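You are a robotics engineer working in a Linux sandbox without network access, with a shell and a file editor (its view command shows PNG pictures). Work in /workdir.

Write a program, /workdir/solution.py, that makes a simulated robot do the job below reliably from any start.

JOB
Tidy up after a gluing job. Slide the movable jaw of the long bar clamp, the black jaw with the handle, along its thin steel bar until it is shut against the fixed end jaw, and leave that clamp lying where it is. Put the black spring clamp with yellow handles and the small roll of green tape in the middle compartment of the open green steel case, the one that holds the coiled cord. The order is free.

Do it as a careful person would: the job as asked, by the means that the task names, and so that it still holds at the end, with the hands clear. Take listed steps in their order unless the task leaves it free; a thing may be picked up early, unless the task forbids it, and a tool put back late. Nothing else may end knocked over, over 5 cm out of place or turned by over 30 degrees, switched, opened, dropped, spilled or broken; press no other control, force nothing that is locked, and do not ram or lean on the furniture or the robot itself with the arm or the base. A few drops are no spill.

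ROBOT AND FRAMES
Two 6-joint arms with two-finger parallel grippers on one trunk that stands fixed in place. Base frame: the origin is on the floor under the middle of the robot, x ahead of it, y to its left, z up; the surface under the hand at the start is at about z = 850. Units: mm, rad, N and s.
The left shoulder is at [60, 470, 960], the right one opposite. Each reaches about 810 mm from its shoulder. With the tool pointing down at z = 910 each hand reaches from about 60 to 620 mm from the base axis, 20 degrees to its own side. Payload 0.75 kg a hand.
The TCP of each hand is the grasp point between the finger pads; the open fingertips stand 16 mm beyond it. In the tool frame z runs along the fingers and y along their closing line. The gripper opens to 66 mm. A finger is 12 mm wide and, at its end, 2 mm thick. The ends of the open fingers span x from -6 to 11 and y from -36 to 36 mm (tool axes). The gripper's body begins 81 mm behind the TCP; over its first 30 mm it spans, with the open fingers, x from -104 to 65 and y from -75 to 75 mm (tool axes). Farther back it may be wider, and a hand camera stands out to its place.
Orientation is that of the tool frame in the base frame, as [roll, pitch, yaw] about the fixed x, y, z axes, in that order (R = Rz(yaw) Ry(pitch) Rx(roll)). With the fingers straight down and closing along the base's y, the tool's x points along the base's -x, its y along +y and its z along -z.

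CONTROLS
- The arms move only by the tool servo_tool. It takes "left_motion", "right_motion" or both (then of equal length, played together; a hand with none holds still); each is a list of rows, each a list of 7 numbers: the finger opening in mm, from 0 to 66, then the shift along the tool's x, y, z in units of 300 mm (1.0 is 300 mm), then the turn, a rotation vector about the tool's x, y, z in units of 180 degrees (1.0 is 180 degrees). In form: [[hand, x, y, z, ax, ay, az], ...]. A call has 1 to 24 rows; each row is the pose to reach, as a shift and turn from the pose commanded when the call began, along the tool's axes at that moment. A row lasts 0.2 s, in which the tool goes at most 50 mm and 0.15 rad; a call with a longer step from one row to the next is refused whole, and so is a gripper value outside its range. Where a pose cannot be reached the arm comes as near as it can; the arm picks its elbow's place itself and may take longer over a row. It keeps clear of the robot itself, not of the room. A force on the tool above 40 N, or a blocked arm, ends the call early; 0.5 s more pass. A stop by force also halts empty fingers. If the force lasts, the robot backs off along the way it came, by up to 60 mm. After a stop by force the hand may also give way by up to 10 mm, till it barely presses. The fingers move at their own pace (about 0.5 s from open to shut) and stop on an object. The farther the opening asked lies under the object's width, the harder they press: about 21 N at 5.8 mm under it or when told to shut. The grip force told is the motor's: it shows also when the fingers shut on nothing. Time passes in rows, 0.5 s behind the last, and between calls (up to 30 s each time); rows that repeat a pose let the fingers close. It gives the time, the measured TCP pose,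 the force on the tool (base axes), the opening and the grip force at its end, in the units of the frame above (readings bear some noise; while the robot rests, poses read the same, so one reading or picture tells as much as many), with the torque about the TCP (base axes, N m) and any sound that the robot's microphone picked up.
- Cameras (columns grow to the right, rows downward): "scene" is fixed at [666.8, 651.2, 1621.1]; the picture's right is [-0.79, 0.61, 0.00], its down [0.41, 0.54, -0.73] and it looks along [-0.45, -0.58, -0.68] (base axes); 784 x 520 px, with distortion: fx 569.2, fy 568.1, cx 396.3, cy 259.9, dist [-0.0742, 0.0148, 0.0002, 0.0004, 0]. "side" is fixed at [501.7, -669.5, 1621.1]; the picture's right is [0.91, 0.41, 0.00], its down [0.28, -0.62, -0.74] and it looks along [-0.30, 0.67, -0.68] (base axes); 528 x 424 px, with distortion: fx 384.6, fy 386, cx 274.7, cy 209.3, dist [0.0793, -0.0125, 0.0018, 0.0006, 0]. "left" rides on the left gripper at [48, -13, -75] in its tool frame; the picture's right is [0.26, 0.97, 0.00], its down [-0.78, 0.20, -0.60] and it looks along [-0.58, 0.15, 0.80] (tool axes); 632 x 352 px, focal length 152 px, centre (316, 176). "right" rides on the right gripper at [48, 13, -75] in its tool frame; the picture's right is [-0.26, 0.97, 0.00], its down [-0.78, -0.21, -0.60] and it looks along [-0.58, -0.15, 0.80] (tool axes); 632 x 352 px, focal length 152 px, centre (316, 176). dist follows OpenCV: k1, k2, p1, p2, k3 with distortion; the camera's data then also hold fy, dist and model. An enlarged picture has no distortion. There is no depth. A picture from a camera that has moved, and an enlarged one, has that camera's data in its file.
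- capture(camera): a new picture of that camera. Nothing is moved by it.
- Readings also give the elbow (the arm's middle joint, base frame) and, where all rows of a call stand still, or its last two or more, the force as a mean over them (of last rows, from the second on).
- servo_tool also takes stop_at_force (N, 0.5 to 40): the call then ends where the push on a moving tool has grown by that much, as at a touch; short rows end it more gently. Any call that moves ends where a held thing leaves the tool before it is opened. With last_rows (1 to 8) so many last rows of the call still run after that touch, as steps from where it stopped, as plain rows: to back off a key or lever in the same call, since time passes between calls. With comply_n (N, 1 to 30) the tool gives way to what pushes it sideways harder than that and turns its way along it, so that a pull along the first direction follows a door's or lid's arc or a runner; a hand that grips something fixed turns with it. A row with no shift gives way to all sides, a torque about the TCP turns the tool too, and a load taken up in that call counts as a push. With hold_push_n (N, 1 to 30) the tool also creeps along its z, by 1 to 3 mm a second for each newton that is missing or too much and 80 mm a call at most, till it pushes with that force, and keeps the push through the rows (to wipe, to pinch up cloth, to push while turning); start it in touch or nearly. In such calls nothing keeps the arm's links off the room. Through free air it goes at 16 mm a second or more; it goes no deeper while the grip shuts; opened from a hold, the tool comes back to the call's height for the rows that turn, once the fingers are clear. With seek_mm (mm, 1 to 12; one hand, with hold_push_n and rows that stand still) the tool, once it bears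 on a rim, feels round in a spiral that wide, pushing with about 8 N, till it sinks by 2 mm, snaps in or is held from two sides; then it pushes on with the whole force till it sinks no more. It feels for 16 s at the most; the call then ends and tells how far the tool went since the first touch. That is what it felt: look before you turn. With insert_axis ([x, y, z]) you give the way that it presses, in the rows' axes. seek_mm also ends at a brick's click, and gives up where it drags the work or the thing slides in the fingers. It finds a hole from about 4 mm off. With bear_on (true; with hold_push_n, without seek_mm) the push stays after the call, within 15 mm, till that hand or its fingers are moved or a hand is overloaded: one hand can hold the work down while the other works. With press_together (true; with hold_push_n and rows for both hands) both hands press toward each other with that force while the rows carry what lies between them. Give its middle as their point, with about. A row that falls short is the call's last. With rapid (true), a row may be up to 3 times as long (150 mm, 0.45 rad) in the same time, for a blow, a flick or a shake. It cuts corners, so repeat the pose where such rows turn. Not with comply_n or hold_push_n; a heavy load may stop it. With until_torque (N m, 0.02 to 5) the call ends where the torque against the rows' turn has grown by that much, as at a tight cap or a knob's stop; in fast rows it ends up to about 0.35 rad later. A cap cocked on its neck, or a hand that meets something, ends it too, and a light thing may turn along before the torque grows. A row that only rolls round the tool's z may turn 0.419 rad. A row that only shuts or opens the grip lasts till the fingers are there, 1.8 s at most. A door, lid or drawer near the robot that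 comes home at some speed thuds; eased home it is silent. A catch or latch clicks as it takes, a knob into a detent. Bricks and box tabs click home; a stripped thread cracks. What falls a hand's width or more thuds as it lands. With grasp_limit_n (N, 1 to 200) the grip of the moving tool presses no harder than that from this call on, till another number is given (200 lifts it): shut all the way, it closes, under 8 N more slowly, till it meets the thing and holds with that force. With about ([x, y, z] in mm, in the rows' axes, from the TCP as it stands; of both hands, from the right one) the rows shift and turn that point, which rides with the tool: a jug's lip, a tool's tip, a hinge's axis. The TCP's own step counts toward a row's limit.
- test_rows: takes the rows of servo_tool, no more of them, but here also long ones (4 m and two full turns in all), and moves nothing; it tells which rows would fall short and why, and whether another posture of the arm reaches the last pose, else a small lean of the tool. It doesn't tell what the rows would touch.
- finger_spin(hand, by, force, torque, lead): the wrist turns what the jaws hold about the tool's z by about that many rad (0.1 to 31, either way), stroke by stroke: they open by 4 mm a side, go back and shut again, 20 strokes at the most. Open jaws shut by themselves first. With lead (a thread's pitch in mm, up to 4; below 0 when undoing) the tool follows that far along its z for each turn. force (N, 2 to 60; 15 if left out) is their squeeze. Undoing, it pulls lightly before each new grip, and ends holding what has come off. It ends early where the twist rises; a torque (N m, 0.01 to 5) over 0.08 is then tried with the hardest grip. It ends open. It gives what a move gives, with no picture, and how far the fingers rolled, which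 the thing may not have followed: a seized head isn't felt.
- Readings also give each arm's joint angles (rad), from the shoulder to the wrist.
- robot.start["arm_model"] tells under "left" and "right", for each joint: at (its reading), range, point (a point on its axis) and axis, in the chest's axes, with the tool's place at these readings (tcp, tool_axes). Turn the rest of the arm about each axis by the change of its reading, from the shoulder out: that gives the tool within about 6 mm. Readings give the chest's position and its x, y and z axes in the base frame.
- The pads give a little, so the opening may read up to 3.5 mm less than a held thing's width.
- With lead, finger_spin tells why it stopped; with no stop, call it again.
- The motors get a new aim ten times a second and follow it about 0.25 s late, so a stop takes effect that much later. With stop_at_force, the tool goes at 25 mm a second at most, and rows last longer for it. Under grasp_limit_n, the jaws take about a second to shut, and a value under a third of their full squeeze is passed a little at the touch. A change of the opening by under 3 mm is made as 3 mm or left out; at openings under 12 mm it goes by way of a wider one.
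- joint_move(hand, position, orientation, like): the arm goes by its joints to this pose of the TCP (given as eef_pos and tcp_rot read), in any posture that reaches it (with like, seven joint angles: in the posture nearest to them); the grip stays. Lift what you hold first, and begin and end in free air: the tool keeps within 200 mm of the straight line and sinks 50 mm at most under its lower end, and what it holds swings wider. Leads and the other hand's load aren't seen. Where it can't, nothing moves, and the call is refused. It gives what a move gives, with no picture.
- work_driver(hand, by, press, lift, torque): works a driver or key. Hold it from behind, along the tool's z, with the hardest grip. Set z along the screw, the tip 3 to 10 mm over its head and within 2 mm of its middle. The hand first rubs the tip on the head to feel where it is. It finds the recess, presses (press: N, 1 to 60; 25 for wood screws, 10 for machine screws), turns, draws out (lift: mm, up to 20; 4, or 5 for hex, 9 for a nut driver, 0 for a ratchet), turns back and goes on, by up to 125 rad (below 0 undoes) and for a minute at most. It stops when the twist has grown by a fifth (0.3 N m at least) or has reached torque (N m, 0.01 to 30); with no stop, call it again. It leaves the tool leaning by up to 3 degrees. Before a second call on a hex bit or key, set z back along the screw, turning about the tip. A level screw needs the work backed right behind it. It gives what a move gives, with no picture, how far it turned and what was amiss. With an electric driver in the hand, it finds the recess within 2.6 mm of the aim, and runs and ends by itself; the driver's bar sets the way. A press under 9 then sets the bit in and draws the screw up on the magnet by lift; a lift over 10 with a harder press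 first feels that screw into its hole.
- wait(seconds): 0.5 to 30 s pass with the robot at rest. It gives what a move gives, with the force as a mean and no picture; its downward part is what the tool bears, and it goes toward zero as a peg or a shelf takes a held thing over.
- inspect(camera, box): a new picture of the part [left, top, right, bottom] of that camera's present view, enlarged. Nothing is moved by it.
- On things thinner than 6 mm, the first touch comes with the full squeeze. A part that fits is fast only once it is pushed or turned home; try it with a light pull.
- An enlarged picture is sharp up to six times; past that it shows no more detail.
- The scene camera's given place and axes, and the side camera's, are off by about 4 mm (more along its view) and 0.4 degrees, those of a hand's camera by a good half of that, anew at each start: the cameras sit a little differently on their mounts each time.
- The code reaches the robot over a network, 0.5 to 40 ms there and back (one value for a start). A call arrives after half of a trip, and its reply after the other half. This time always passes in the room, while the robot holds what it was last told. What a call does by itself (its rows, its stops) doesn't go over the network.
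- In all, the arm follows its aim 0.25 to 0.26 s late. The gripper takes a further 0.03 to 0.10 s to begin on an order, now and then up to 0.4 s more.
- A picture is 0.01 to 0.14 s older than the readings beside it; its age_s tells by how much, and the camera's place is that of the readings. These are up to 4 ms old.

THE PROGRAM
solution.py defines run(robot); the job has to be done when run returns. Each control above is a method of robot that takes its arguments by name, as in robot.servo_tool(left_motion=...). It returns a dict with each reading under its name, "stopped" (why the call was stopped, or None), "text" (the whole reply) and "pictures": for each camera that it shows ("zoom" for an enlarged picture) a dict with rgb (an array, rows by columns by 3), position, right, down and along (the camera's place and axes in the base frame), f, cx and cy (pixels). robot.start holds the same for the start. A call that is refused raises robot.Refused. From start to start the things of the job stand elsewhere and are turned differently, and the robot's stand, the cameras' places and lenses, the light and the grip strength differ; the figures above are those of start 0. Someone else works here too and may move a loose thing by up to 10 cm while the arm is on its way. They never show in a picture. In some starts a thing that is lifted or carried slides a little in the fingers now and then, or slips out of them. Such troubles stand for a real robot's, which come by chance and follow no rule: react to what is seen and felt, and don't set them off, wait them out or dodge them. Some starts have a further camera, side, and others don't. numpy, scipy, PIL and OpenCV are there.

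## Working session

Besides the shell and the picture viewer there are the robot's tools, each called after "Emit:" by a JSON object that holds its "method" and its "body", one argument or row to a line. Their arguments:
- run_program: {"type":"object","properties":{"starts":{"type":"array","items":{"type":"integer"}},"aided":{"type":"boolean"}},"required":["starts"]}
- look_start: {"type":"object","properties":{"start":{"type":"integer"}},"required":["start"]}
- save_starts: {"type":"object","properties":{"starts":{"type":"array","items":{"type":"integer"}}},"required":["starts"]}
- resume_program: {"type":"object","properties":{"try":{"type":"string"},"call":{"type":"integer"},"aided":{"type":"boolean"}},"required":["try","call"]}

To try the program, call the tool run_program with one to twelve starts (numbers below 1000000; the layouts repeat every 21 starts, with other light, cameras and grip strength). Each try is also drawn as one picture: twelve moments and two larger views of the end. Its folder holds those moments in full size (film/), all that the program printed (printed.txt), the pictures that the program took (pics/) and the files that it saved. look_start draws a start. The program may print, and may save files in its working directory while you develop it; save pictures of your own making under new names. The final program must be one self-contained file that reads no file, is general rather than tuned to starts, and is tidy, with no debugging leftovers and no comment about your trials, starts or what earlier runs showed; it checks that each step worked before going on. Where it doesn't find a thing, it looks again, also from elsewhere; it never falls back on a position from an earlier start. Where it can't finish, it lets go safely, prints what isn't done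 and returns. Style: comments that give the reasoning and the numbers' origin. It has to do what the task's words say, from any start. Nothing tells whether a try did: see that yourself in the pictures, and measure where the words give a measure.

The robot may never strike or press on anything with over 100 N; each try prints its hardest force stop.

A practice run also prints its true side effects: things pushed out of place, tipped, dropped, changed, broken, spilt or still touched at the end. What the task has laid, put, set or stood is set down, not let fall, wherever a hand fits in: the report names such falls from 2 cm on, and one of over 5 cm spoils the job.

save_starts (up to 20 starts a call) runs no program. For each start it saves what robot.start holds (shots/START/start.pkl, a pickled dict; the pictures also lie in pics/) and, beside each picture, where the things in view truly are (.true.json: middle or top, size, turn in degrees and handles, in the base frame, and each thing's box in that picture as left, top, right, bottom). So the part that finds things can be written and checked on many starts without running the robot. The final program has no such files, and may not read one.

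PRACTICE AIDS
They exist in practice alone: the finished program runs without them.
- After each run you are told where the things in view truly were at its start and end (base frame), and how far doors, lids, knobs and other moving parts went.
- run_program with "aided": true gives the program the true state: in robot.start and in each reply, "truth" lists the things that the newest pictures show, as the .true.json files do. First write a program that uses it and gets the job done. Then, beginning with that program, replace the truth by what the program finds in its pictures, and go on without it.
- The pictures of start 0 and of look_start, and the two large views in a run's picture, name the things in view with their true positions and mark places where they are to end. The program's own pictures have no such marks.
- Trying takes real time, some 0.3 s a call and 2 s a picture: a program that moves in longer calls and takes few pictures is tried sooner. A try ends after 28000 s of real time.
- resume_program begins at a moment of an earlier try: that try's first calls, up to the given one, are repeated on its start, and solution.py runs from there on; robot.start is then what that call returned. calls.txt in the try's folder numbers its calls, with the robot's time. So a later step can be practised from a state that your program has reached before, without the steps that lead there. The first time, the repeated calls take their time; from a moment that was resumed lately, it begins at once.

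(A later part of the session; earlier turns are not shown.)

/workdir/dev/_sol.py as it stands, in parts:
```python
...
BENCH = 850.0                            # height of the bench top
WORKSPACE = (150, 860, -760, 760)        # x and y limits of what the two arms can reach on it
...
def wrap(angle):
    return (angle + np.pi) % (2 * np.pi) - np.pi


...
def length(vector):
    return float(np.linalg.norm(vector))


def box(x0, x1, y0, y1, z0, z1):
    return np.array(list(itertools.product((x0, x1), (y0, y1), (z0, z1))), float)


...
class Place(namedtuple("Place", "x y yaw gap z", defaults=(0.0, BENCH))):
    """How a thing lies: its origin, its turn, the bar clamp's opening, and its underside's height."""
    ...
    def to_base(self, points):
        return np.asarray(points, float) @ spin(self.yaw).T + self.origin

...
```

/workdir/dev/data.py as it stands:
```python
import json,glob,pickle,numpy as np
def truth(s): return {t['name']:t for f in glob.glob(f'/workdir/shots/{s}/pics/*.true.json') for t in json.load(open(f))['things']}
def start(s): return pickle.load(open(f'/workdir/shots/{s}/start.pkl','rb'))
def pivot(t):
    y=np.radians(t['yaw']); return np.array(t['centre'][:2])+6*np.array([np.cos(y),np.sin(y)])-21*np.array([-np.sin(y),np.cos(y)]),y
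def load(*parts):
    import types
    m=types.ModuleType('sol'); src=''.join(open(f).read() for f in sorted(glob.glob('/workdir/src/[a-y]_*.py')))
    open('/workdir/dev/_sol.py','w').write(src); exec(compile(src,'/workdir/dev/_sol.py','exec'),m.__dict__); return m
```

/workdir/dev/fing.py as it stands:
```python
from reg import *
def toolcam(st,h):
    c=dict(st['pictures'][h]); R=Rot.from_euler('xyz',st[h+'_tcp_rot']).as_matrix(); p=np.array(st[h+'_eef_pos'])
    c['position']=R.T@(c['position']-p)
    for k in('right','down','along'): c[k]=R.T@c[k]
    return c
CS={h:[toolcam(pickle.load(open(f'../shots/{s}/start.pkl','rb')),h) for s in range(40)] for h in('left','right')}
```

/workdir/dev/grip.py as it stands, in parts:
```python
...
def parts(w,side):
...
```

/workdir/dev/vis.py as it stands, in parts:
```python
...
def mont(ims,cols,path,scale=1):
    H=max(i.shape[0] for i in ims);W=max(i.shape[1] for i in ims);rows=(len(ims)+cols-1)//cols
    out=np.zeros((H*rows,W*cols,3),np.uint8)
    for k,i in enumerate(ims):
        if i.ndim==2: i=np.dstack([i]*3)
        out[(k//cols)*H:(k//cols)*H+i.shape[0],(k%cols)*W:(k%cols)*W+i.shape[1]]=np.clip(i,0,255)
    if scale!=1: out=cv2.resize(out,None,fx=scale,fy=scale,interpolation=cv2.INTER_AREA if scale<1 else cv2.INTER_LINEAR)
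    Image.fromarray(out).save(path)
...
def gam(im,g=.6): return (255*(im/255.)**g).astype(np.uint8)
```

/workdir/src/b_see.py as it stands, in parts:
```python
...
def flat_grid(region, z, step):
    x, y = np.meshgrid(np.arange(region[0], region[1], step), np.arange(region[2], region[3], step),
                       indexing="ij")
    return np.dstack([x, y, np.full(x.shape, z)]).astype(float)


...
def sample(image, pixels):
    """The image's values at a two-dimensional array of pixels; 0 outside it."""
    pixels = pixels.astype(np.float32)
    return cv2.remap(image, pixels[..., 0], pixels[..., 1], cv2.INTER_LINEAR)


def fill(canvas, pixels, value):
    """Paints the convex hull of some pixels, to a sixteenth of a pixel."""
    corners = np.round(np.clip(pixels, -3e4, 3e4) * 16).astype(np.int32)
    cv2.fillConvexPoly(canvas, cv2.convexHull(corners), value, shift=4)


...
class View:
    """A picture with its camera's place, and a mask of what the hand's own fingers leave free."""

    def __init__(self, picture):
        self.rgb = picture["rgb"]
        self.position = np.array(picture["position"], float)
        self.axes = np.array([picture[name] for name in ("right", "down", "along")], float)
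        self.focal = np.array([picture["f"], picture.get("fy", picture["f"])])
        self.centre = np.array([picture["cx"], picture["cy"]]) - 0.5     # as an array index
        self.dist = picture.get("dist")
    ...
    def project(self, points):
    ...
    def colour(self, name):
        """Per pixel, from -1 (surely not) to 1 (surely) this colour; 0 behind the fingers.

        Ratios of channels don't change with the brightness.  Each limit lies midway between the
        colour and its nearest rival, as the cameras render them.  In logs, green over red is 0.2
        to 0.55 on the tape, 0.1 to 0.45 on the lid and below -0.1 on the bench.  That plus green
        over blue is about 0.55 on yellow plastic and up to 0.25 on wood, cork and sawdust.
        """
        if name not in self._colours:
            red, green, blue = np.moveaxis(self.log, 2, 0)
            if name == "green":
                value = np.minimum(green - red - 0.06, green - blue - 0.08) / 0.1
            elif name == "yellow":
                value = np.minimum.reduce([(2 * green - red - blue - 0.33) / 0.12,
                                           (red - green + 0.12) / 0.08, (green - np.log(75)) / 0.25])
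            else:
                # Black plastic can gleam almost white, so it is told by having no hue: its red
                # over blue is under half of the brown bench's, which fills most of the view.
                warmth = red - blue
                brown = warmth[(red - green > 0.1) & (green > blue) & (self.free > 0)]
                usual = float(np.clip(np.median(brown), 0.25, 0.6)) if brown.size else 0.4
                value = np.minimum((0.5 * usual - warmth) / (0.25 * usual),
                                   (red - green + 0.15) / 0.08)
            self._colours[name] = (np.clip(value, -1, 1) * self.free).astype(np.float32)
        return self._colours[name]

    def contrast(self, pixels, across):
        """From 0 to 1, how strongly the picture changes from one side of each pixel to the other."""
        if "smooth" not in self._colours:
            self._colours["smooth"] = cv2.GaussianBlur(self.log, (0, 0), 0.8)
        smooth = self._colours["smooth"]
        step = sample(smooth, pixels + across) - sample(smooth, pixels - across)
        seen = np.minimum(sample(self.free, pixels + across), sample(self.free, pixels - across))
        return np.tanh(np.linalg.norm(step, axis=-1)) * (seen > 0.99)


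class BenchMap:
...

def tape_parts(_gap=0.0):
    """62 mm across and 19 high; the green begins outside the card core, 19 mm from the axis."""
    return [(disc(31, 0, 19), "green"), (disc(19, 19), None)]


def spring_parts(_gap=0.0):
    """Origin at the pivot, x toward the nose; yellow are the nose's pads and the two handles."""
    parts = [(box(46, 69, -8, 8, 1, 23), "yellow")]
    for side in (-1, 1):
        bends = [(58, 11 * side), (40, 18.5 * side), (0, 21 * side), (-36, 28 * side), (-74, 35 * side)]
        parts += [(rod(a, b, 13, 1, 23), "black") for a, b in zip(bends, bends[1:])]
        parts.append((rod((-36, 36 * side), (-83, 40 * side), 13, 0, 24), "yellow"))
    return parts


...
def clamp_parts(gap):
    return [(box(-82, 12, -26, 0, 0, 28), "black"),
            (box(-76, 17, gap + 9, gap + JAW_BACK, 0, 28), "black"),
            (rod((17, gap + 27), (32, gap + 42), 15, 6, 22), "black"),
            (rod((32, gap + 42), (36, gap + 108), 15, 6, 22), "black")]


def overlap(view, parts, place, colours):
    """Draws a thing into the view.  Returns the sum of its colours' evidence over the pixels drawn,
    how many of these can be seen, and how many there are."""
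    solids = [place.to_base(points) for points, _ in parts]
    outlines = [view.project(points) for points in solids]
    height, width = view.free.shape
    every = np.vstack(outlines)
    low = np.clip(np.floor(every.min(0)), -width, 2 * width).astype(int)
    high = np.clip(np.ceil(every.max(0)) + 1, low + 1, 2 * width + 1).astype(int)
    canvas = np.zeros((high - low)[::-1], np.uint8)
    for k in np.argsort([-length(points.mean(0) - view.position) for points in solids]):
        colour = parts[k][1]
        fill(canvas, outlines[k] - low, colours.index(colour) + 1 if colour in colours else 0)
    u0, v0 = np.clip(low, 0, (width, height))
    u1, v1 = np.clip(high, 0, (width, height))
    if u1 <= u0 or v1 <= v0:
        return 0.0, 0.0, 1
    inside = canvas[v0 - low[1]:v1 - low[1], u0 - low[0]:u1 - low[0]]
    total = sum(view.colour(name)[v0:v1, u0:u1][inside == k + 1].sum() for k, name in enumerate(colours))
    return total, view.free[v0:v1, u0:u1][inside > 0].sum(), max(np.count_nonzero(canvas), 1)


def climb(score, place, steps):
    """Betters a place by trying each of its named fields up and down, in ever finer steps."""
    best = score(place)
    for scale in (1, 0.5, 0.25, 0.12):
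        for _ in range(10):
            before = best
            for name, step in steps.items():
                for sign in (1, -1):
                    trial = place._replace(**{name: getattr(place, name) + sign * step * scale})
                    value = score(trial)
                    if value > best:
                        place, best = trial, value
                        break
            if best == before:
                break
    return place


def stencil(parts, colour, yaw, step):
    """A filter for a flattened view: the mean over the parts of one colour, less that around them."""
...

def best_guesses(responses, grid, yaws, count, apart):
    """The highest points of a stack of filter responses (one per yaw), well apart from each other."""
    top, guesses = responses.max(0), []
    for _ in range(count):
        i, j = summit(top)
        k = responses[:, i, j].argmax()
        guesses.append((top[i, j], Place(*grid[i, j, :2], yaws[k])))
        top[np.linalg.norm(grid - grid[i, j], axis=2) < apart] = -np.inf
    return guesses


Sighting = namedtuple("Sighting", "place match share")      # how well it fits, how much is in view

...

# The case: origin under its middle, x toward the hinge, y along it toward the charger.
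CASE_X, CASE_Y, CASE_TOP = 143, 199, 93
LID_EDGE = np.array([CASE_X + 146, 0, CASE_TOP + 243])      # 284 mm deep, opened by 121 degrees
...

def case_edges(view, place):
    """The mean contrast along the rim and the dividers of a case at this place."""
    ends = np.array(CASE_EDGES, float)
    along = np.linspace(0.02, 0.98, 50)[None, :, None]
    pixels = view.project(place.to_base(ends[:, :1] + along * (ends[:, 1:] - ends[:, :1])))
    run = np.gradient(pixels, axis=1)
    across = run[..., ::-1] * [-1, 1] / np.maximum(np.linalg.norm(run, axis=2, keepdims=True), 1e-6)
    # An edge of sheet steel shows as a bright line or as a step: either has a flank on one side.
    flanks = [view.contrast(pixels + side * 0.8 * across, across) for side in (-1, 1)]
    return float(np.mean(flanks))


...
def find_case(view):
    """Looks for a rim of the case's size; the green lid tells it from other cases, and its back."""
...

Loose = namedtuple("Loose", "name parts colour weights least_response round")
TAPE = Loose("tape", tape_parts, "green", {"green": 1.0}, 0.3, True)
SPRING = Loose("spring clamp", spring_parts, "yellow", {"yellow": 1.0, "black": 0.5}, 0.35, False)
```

View /workdir/dev/h.png

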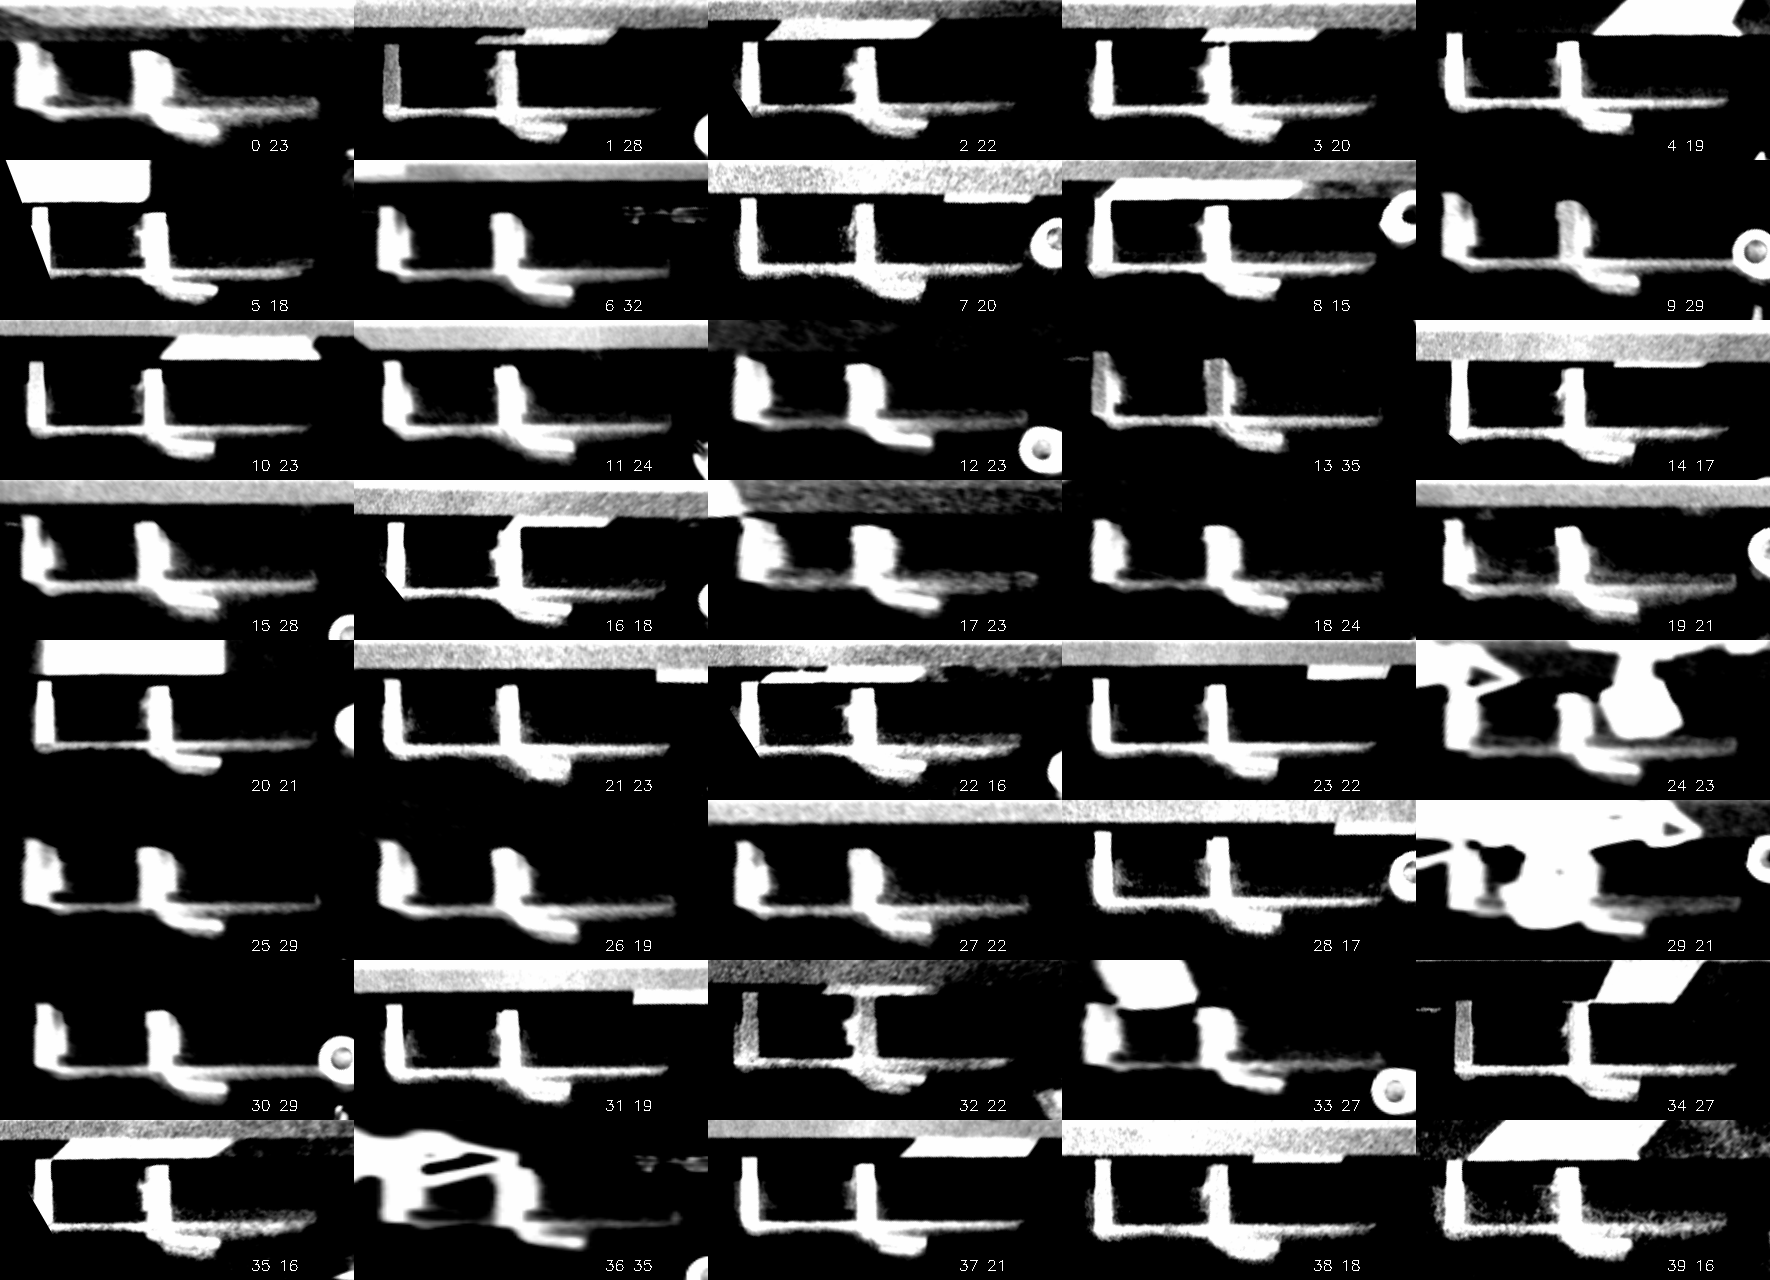

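```bash
cd /workdir/dev; cat truecams.py | head -40; cat fing3.py; python3 - <<'E'
import pickle,numpy as np
from data import *
for r in ['005_start11','006_start0','007_start3']:
    L=pickle.load(open(f'/workdir/runs/{r}/log.pkl','rb'))
    print(r,[(i,l['tag'],l['cam']) for i,l in enumerate(L)])
P=np.array([start(s)['pictures']['scene']['position'] for s in range(80)]); print(P.min(0),P.max(0)); print(np.round(P[:21,:2]).tolist())
print(truth(0)['steel case middle bay'])
E
```

```text
import reg,json,glob
from reg import *
L=pickle.load(open('../runs/005_start11/log.pkl','rb'))
M=make_map([l['pic'] for l in L if l['cam']=='scene' and not l['tag'].startswith('grip')])
reg.fmask=lambda c:None
out={}
P=np.array([[330,-400,850],[450,0,850],[600,-300,850],[300,100,850.]])
offs=[]
for s in range(40):
    st=pickle.load(open(f'../shots/{s}/start.pkl','rb'))
    th={t['name']:t for f in glob.glob(f'../shots/{s}/pics/*.true.json') for t in json.load(open(f))['things']}
    off=np.array(th['steel case middle bay']['top'])-[367,355,854]
    for cam in('scene','side'):
        c=dict(st['pictures'][cam]); c['position']=c['position']-off
        try: r=register(c,M)
        except Exception as e: r=None
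        if r is None or r[1]<40: print(s,cam,'fail',r and r[1:3]); continue
        x=r[0]; c2=moved(c,x)
        d=(P-c['position'])@Rot.from_rotvec(x[:3]).as_matrix().T; Q=c2['position']+d*((850-c2['position'][2])/d[:,2:])
        offs.append(Q-P); out[s,cam]=(c2,off)
offs=np.array(offs); print(offs.mean(0).round(1),offs.std(0).round(1),np.abs(offs-offs.mean(0)).max(0).round(1),len(offs))
pickle.dump((out,P,offs.mean(0)),open('truecams.pkl','wb'))
from fing import *
from scipy.optimize import minimize
np.set_printoptions(precision=1,suppress=True,linewidth=200)
def feat(k): return cv2.GaussianBlur(np.log(k['rgb'].astype(np.float32)+6),(0,0),.8)
D=[(k,feat(k),np.sign(k['position'][1])) for h in CS for k in CS[h]]
def samples(E,near):
    t=np.linspace(0.03,1,24)[:,None]; S=[]
    for s in(-1,1):
        a,b=(E[2],E[3]) if s==near else (E[4],E[5])
        S+=[(E[0]+t*(E[1]-E[0]))*[1,s,1],(a+t*(b-a))*[1,s,1],(E[0]+np.linspace(.15,.85,10)[:,None]*(E[4]-E[0]))*[1,s,1]]
    return S
def score(k,g,near,E,dl):
    tot=0
    for S in samples(E,near):
        uv=project(k,S[None]-dl[:,None])-.5; t=uv[:,-1]-uv[:,0]; n=np.stack([-t[:,1],t[:,0]],1)/np.linalg.norm(t,axis=1)[:,None]
        f=lambda q:cv2.remap(g,q[...,0].astype(np.float32),q[...,1].astype(np.float32),cv2.INTER_LINEAR)
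        d=f(uv+n[:,None])-f(uv-n[:,None]); tot=tot+np.tanh(np.linalg.norm(d,axis=2)/1.).sum(1)
    return tot
E=np.array([[-2.3,33.5,18.6],[-24.5,39.2,-51],[6,34.5,19],[22.5,48,-36.7],[6,33.5,18.6],[19.9,36,-34.7]]); g1=np.stack(np.meshgrid(*[np.arange(-7,7.1,.7)]*3),-1).reshape(-1,3); g2=np.stack(np.meshgrid(*[np.arange(-1,1.1,.2)]*3),-1).reshape(-1,3)
for it in range(4):
    DL=[]
    for k,g,n in D:
        d=g1[score(k,g,n,E,g1).argmax()]; d=d+g2[score(k,g,n,E,d+g2).argmax()]; DL.append(d)
    DL=np.array(DL); print(it,DL[:40].mean(0),DL[40:].mean(0),DL.std(0),np.abs(DL).max(0),np.mean([score(*a,E,d[None])[0] for a,d in zip(D,DL)]))
    m=DL.mean(0)*[1,0,1]; E=E-m; DL=DL-m
    E0=E.copy()
    r=minimize(lambda e:-sum(score(*a,e.reshape(6,3),d[None])[0] for a,d in zip(D,DL))+3*((e-E0.ravel())**2).sum(),E.ravel(),method='Powell',options=dict(maxfev=500,xtol=.1))
    E=r.x.reshape(6,3); print(np.round(E,1).tolist())
ims=[]
for (k,g,n),d in list(zip(D,DL))[::10]:
    im=cv2.resize(gam(k['rgb'][105:305,190:440],.6),None,fx=1.5,fy=1.5)
    for S in samples(E,n):
        for u in (project(k,S-d)-[190,105])*1.5: im[min(int(u[1]),299),int(np.clip(u[0],0,374))]=(255,255,0)
    ims.append(im)
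mont(ims,4,'h.png')
005_start11 [(0, 'bar', 'scene'), (1, 'bar2', 'scene'), (2, 'mid', 'scene'), (3, 'spr', 'scene'), (4, 'case', 'scene'), (5, 'bar', 'side'), (6, 'bar2', 'side'), (7, 'mid', 'side'), (8, 'spr', 'side'), (9, 'case', 'side'), (10, 'grip0', 'scene'), (11, 'grip0', 'side'), (12, 'grip1', 'scene'), (13, 'grip1', 'side'), (14, 'grip2', 'scene'), (15, 'grip2', 'side'), (16, 'r0', 'right'), (17, 'rz0', 'right'), (18, 'r1', 'right'), (19, 'rz1', 'right'), (20, 'r2', 'right'), (21, 'rz2', 'right'), (22, 'r3', 'right'), (23, 'rz3', 'right'), (24, 'r4', 'right'), (25, 'rz4', 'right'), (26, 'l0', 'left'), (27, 'lz0', 'left'), (28, 'l1', 'left'), (29, 'lz1', 'left'), (30, 'l2', 'left'), (31, 'lz2', 'left'), (32, 'l3', 'left'), (33, 'lz3', 'left'), (34, 'l4', 'left'), (35, 'lz4', 'left'), (36, 'l5', 'left'), (37, 'lz5', 'left'), (38, 'l6', 'left'), (39, 'lz6', 'left'), (40, 'l7', 'left'), (41, 'lz7', 'left'), (42, 'l8', 'left'), (43, 'lz8', 'left'), (44, 'l9', 'left'), (45, 'lz9', 'left')]
006_start0 [(0, 'a', 'right'), (1, 'b', 'right'), (2, 'c3', 'right'), (3, 'c7', 'right'), (4, 'd', 'right'), (5, 'e', 'right')]
007_start3 [(0, 'm', 'scene'), (1, 'm', 'scene'), (2, 't0', 'left'), (3, 't1', 'left'), (4, 't2', 'left'), (5, 't3', 'left'), (6, 't4', 'left'), (7, 't5', 'left'), (8, 't6', 'left'), (9, 't6', 'left'), (10, 't6', 'left'), (11, 't7', 'left'), (12, 'c0', 'left'), (13, 'c1', 'left'), (14, 'c2', 'left'), (15, 'c3', 'left'), (16, 'c4', 'left'), (17, 'c5', 'left'), (18, 'c5', 'left'), (19, 'c5', 'left'), (20, 'case', 'scene'), (21, 'c6', 'left'), (22, 'b0', 'left'), (23, 'b1', 'left'), (24, 'p0', 'right'), (25, 'p1', 'right'), (26, 'p2', 'right')]
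[ -525.3 -1019.3  1501.4] [ 947.9 1138.4 2100.1]
[[667.0, 651.0], [721.0, -506.0], [620.0, -630.0], [832.0, -855.0], [774.0, -344.0], [575.0, -625.0], [651.0, 497.0], [844.0, -429.0], [737.0, -868.0], [811.0, 453.0], [633.0, -391.0], [818.0, 238.0], [595.0, 680.0], [820.0, 308.0], [787.0, -561.0], [796.0, 474.0], [709.0, -674.0], [529.0, 1097.0], [658.0, 870.0], [768.0, 406.0], [628.0, -724.0]]
{'name': 'steel case middle bay', 'top': [367.0, 355.0, 854.0], 'size': [160.0, 190.0], 'yaw': -90.0}
```

```bash
cd /workdir/dev; python3 - <<'E'
import pickle,numpy as np
from data import *
from vis import *
ims=[]
for s in range(80):
    p=start(s)['pictures']['scene']
    if p['position'][0]<480: print(s,np.round(p['position']),p['f']); ims.append(p['rgb'].copy()); cv2.putText(ims[-1],str(s),(10,40),0,1.2,(255,255,0),2)
mont(ims[:12],4,'h.png',.6)
L=pickle.load(open('/workdir/runs/007_start3/log.pkl','rb'))
mont([gam(L[i]['pic']['rgb']) for i in (2,4,6,7,8,12,14,16,17,19,20,21)],3,'h2.png')
E
```

```text
24 [ 458.  558. 1783.] 466.4
29 [ 398.  897. 1965.] 610.4
33 [ 460.  693. 1737.] 469.3
36 [ 323. 1138. 1745.] 648.3
47 [ 395.  834. 1639.] 458.4
64 [ 466. -620. 1686.] 460.5
67 [ 295. -721. 1584.] 464.3
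70 [ 431.  690. 1681.] 482.6
71 [-525. -710. 1687.] 648.9
```

View /workdir/dev/h.png

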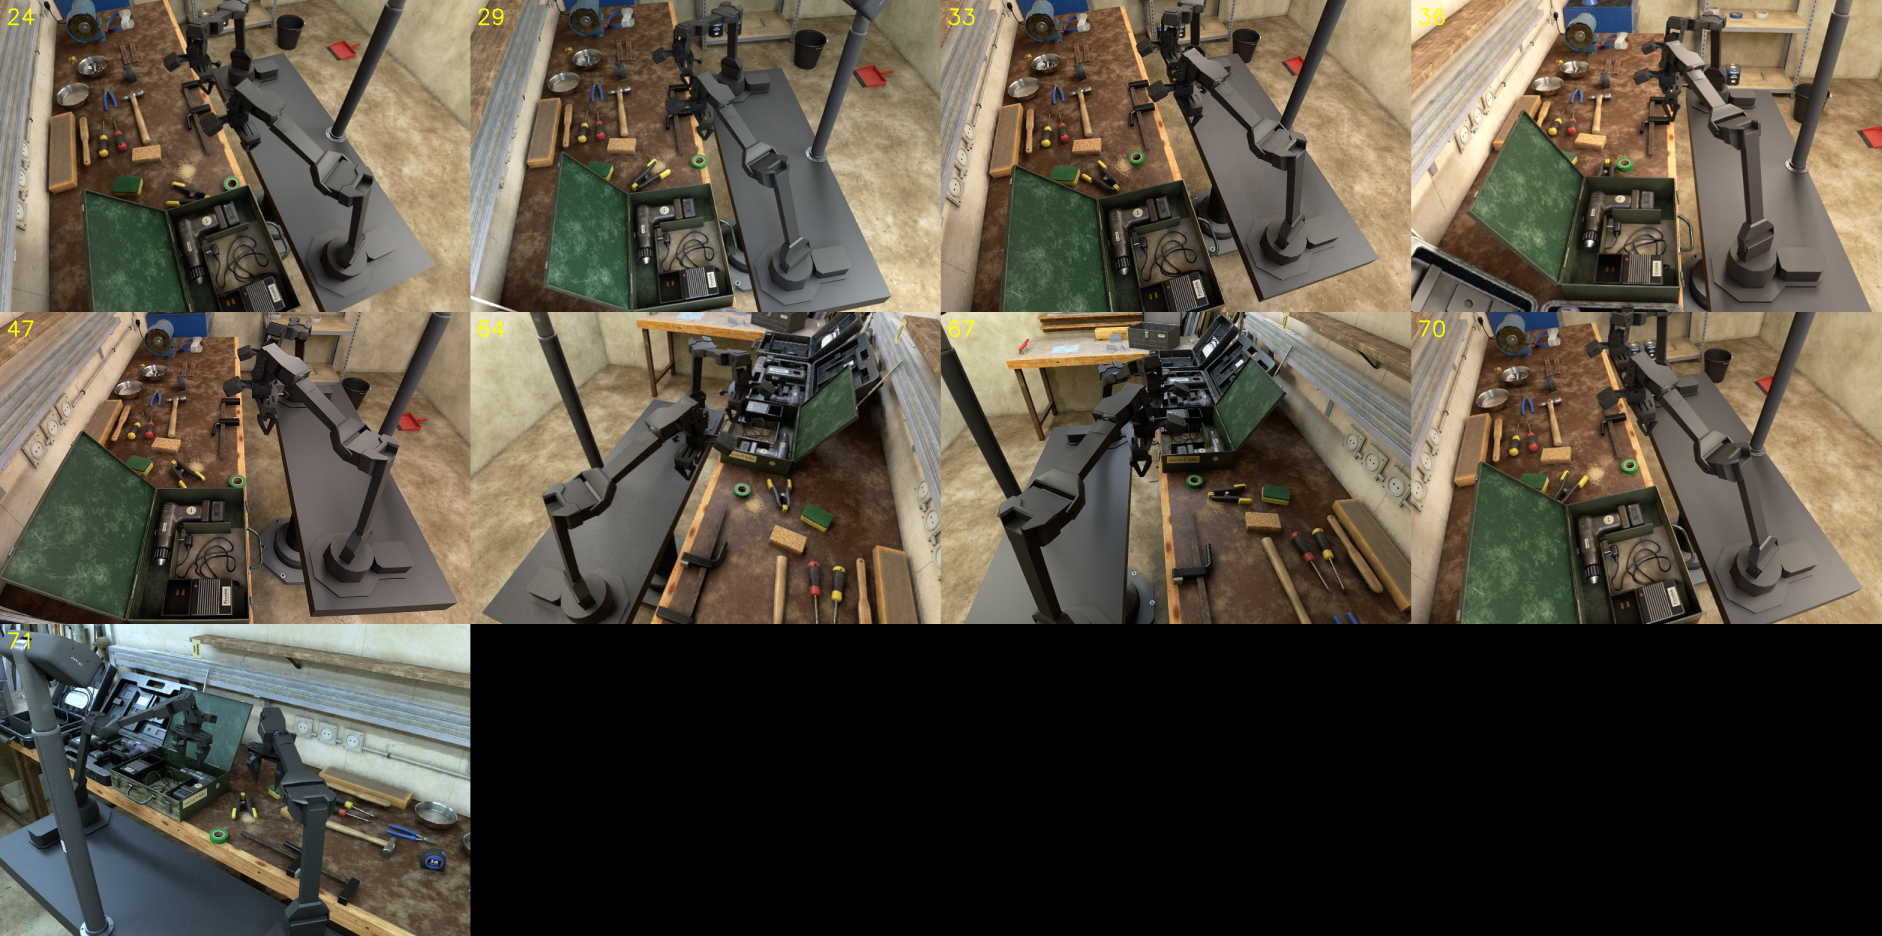

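View /workdir/dev/h2.png

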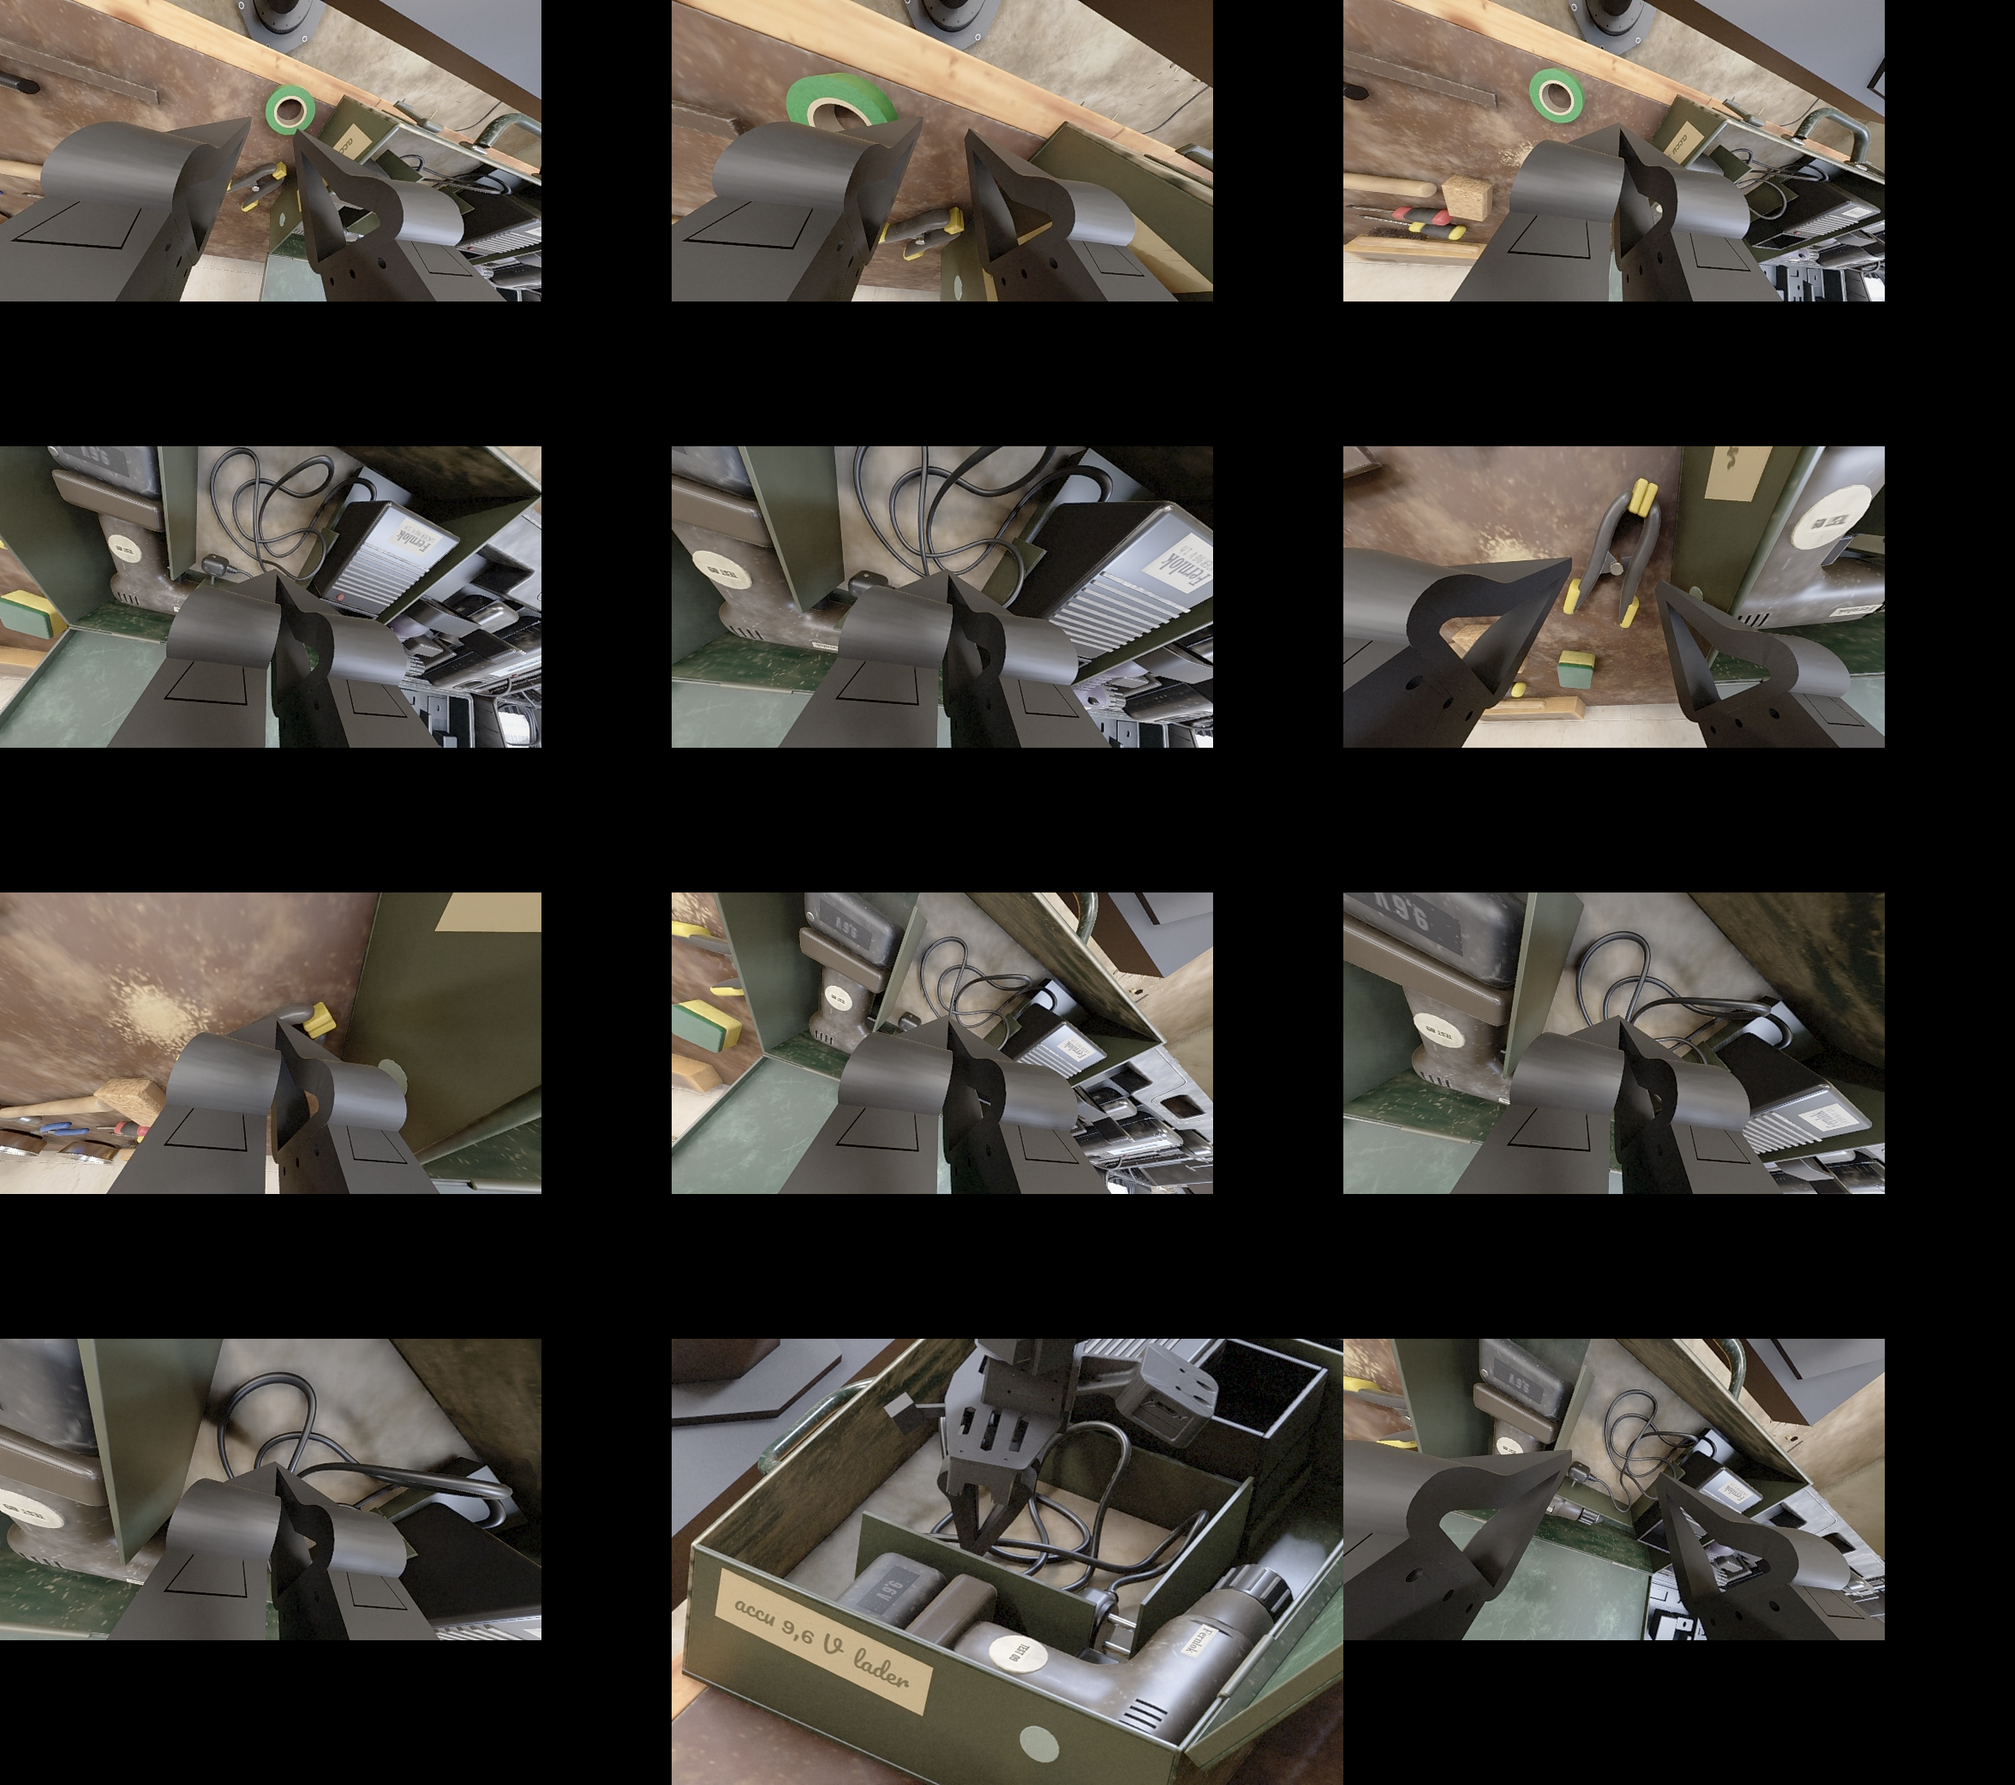

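```bash
cd /workdir; python3 - <<'E'
import re
p='src/b_see.py'; s=open(p).read()

# black by redness
old=s[s.index("            else:\n                # Black plastic can gleam"):s.index("            self._colours[name] = (np.clip(value")]
new='''            else:
                # Black plastic may gleam or mirror the bench, but by either it gets under half as
                # much red over green, in plain counts, as the brown bench has.
                redness = cv2.GaussianBlur(self.rgb[..., 0] - self.rgb[..., 1].astype(np.float32),
                                           (0, 0), 0.7)
                bench = sample(redness * (red - green > 0.12), self.project(flat_grid(WORKSPACE, BENCH, 8)))
                share = redness / (np.median(bench[bench > 0]) if bench.max() > 0 else 22)
                value = np.minimum(0.55 - share, share + 0.6) / 0.25
'''
s=s.replace(old,new)
s=s.replace('''            self._colours[name] = (np.clip(value, -1, 1) * self.free).astype(np.float32)
        return self._colours[name]
''','''            self._colours[name] = (np.clip(value, -1, 1) * self.free).astype(np.float32)
        return self._colours[name]

    def hide(self, solids):
        """Marks what these convex solids cover as unknown."""
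        covered = np.zeros(self.free.shape, np.uint8)
        for points in solids:
            if ((points - self.position) @ self.axes[2]).max() > 1:
                fill(covered, self.project(points), 1)
        self.free = self.free * (1 - cv2.dilate(covered, np.ones((5, 5), np.uint8)))
        self._colours = {}
        return self
''')
s=s.replace('"""A picture with its camera\'s place, and a mask of what the hand\'s own fingers leave free."""','"""A picture with its camera\'s place, and a mask of the pixels that nothing known covers."""')
s=s.replace("0 behind the fingers.","0 where it is hidden.")

a=s.index("def overlap("); b=s.index("def climb(")
s=s[:a]+'''def draw(view, parts, place, colours, margin=0):
    """Draws a thing as the view would show it, each colour as its number from 1 on.  Returns the
    window of the picture around it, the drawing in that window, and the share of it that fits in."""
    solids = [place.to_base(points) for points, _ in parts]
    outlines = [view.project(points) for points in solids]
    size = np.array(view.free.shape[::-1])
    every = np.vstack(outlines)
    low = np.clip(np.floor(every.min(0)) - margin, -size, 2 * size).astype(int)
    high = np.clip(np.ceil(every.max(0)) + margin + 1, low + 1, 2 * size + 1).astype(int)
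    canvas = np.zeros((high - low)[::-1], np.uint8)
    for k in np.argsort([-length(points.mean(0) - view.position) for points in solids]):
        colour = parts[k][1]
        fill(canvas, outlines[k] - low, colours.index(colour) + 1 if colour in colours else 0)
    (u0, v0), (u1, v1) = np.clip(low, 0, size), np.clip(high, 0, size)
    drawing = canvas[max(v0 - low[1], 0):, max(u0 - low[0], 0):][:v1 - v0, :u1 - u0]
    return np.s_[v0:v1, u0:u1], drawing, np.count_nonzero(drawing) / max(np.count_nonzero(canvas), 1)


def evidence(view, parts, place, colours):
    """The sum, over the pixels that a thing would cover, of how surely they have its colours."""
    window, drawing, _ = draw(view, parts, place, colours)
    return sum(view.colour(name)[window][drawing == k + 1].sum() for k, name in enumerate(colours))


Sighting = namedtuple("Sighting", "place match share")


def judge(view, parts, place, colour):
    """The match is 1 where the thing's outline is full of its colour and the 12 mm around it have
    none, and 0 or less for a wrong shape.  The share is how much of the thing is in sight."""
    margin = int(np.clip(12 * view.focal[0] / length(place.origin - view.position), 3, 60))
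    window, drawing, share = draw(view, parts, place, [colour], margin)
    if not drawing.any():
        return Sighting(place, 0.0, 0.0)
    inside = drawing > 0
    halo = (cv2.dilate(drawing, np.ones((2 * margin + 1,) * 2, np.uint8)) > 0) & ~inside
    colours, free = view.colour(colour)[window], view.free[window]
    means = [colours[zone].sum() / max(free[zone].sum(), 1) for zone in (inside, halo)]
    return Sighting(place, (means[0] - means[1]) / 2, share * free[inside].mean())


'''+s[b:]

a=s.index('Sighting = namedtuple("Sighting", "place match share")      #'); b=s.index("# The case: origin")
s=s[:a]+'''def fit_loose(view, thing, place):
    steps = {"x": 4, "y": 4} if thing.round else {"x": 4, "y": 4, "yaw": 0.06}
    place = climb(lambda trial: evidence(view, thing.parts, trial, [thing.colour]), place, steps)
    return judge(view, thing.parts, place, thing.colour)


def find_loose(view, thing, region=WORKSPACE, z=BENCH):
    """Looks for the tape or the spring clamp lying flat at height z.  Returns a Sighting or None."""
    step = 3.0
    grid = flat_grid(region, z + 16, step)
    pixels = view.project(grid)
    yaws = [0.0] if thing.round else np.radians(np.arange(0, 360, 6))
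    responses = sum(weight * respond(view, pixels, thing.parts, name, yaws, step)
                    for name, weight in thing.weights.items())
    sightings = [fit_loose(view, thing, guess._replace(z=z))
                 for response, guess in best_guesses(responses, grid, yaws, 4, 30) if response > 0.2]
    return best_of(sightings, thing.least_match)


def best_of(sightings, least_match):
    good = [s for s in sightings if s.match > least_match and s.share > 0.5]
    return max(good, key=lambda s: s.match * s.share, default=None)


def fit_clamp(view, place):
    def merit(trial):
        return evidence(view, clamp_parts(trial.gap), trial, ["black"])

    place = climb(merit, place, {"x": 4, "y": 4, "yaw": 0.02, "gap": 4})
    return judge(view, clamp_parts(place.gap), place, "black")


def find_clamp(view):
    """Looks for the bar clamp: first for the movable jaw with its handle and the bar through it,
    then along the bar for the fixed jaw."""
    step = 4.0
    grid = flat_grid(WORKSPACE, BENCH + 16, step)
    yaws = np.radians(np.arange(0, 360, 5))
    slider = clamp_parts(0.0)[1:] + [(box(-6, 8, -30, 150, 11, 17), "black")]
    responses = respond(view, view.project(grid), slider, "black", yaws, step)
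    sightings = []
    for _, guess in best_guesses(responses, grid, yaws, 6, 30):
        guess = climb(lambda trial: evidence(view, slider, trial, ["black"]), guess,
                      {"x": 4, "y": 4, "yaw": 0.04})
        places = [Place(*guess.to_base([0, -gap, 0])[:2], guess.yaw, gap) for gap in range(0, 330, 6)]
        place = max(places, key=lambda p: judge(view, clamp_parts(p.gap), p, "black").match)
        sightings.append(fit_clamp(view, place))
    return best_of(sightings, 0.5)


'''+s[b:]
s=s.replace('''def best_guesses(responses''','''def respond(view, pixels, parts, colour, yaws, step):
    """For each yaw and each point of a flat grid, how much it looks as if these parts lay there."""
    flat = (sample(view.colour(colour), pixels) + sample(view.free, pixels)) / 2
    return np.array([cv2.filter2D(flat, -1, stencil(parts, colour, yaw, step), borderType=cv2.BORDER_CONSTANT)
                     for yaw in yaws])


def best_guesses(responses''')
s=s.replace('''Loose = namedtuple("Loose", "name parts colour weights least_response round")
TAPE = Loose("tape", tape_parts, "green", {"green": 1.0}, 0.3, True)
SPRING = Loose("spring clamp", spring_parts, "yellow", {"yellow": 1.0, "black": 0.5}, 0.35, False)''','''Loose = namedtuple("Loose", "name parts colour weights least_match round")
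TAPE = Loose("tape", tape_parts(), "green", {"green": 1.0}, 0.6, True)
SPRING = Loose("spring clamp", spring_parts(), "yellow", {"yellow": 1.0, "black": 0.5}, 0.5, False)''')
s=s.replace("def tape_parts(_gap=0.0)","def tape_parts()").replace("def spring_parts(_gap=0.0)","def spring_parts()")
s=s.replace('''def case_edges(view, place):''','''def case_screens(place):
    """What of the case can hide things on the bench: its lid, and its walls from their height up."""
    lid = [[x, y, z] for x, _, z in ((CASE_X, 0, CASE_TOP), LID_EDGE) for y in (-CASE_Y, CASE_Y)]
    return [place.to_base(box(-CASE_X, CASE_X, -CASE_Y, CASE_Y, 30, CASE_TOP)), place.to_base(lid)]


def case_edges(view, place):''')
open(p,'w').write(s)
E
cat > dev/t_det.py <<'E'
import sys,time
from data import *
S=load(); what=sys.argv[1]; cam=sys.argv[2]; rng=eval(sys.argv[3]) if len(sys.argv)>3 else range(80)
np.set_printoptions(precision=2,suppress=True)
R=[];t0=time.time()
for s in rng:
    st=start(s); T=truth(s); v=S.View(st['pictures'][cam]); off=np.array(T['steel case middle bay']['top'][:2])-[367,355]
    case=S.Place(*(off+[406,350]))
    if what!='case': v.hide(S.case_screens(case))
    if what=='tape': r=S.find_loose(v,S.TAPE); p,y=np.array(T['insulating tape']['centre'][:2]),0
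    if what=='spring': r=S.find_loose(v,S.SPRING); p,y=pivot(T['spring clamp'])
    if what=='clamp': r=S.find_clamp(v); p,y=off+[342,-472],0
    if what=='case': r=S.find_case(v); p,y=off+[406,350],0
    if r is None: print(s,'none',end='; '); continue
    e=[r.place.x-p[0],r.place.y-p[1],np.degrees(S.wrap(r.place.yaw-y)),r.place.gap,r.match,r.share]
    if np.hypot(*e[:2])>20 or abs(e[2])>5 or (what=='clamp' and abs(e[3]-135)>8): print(s,'BAD',np.round(e,2))
    else: R.append(e)
R=np.array(R); print('\n',what,cam,len(R),'mean',R.mean(0),'sd',R.std(0),'min',R.min(0),'max',R.max(0),'t',round((time.time()-t0)/len(rng),2))
E
cd dev; export OMP_NUM_THREADS=1 OPENBLAS_NUM_THREADS=1; (timeout 500 python3 t_det.py tape scene; timeout 500 python3 t_det.py spring scene; timeout 300 python3 t_det.py clamp scene) > o1.txt 2>&1 &
timeout 500 python3 t_det.py case scene > o2.txt 2>&1; wait; cat o1.txt o2.txt
```

```text
Traceback (most recent call last):
  File "/workdir/dev/t_det.py", line 8, in <module>
    case=S.Place(*(off+[406,350]))
TypeError: Place.__new__() missing 1 required positional argument: 'yaw'
Traceback (most recent call last):
  File "/workdir/dev/t_det.py", line 8, in <module>
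    case=S.Place(*(off+[406,350]))
TypeError: Place.__new__() missing 1 required positional argument: 'yaw'
Traceback (most recent call last):
  File "/workdir/dev/t_det.py", line 8, in <module>
    case=S.Place(*(off+[406,350]))
TypeError: Place.__new__() missing 1 required positional argument: 'yaw'
Traceback (most recent call last):
  File "/workdir/dev/t_det.py", line 8, in <module>
    case=S.Place(*(off+[406,350]))
TypeError: Place.__new__() missing 1 required positional argument: 'yaw'
```

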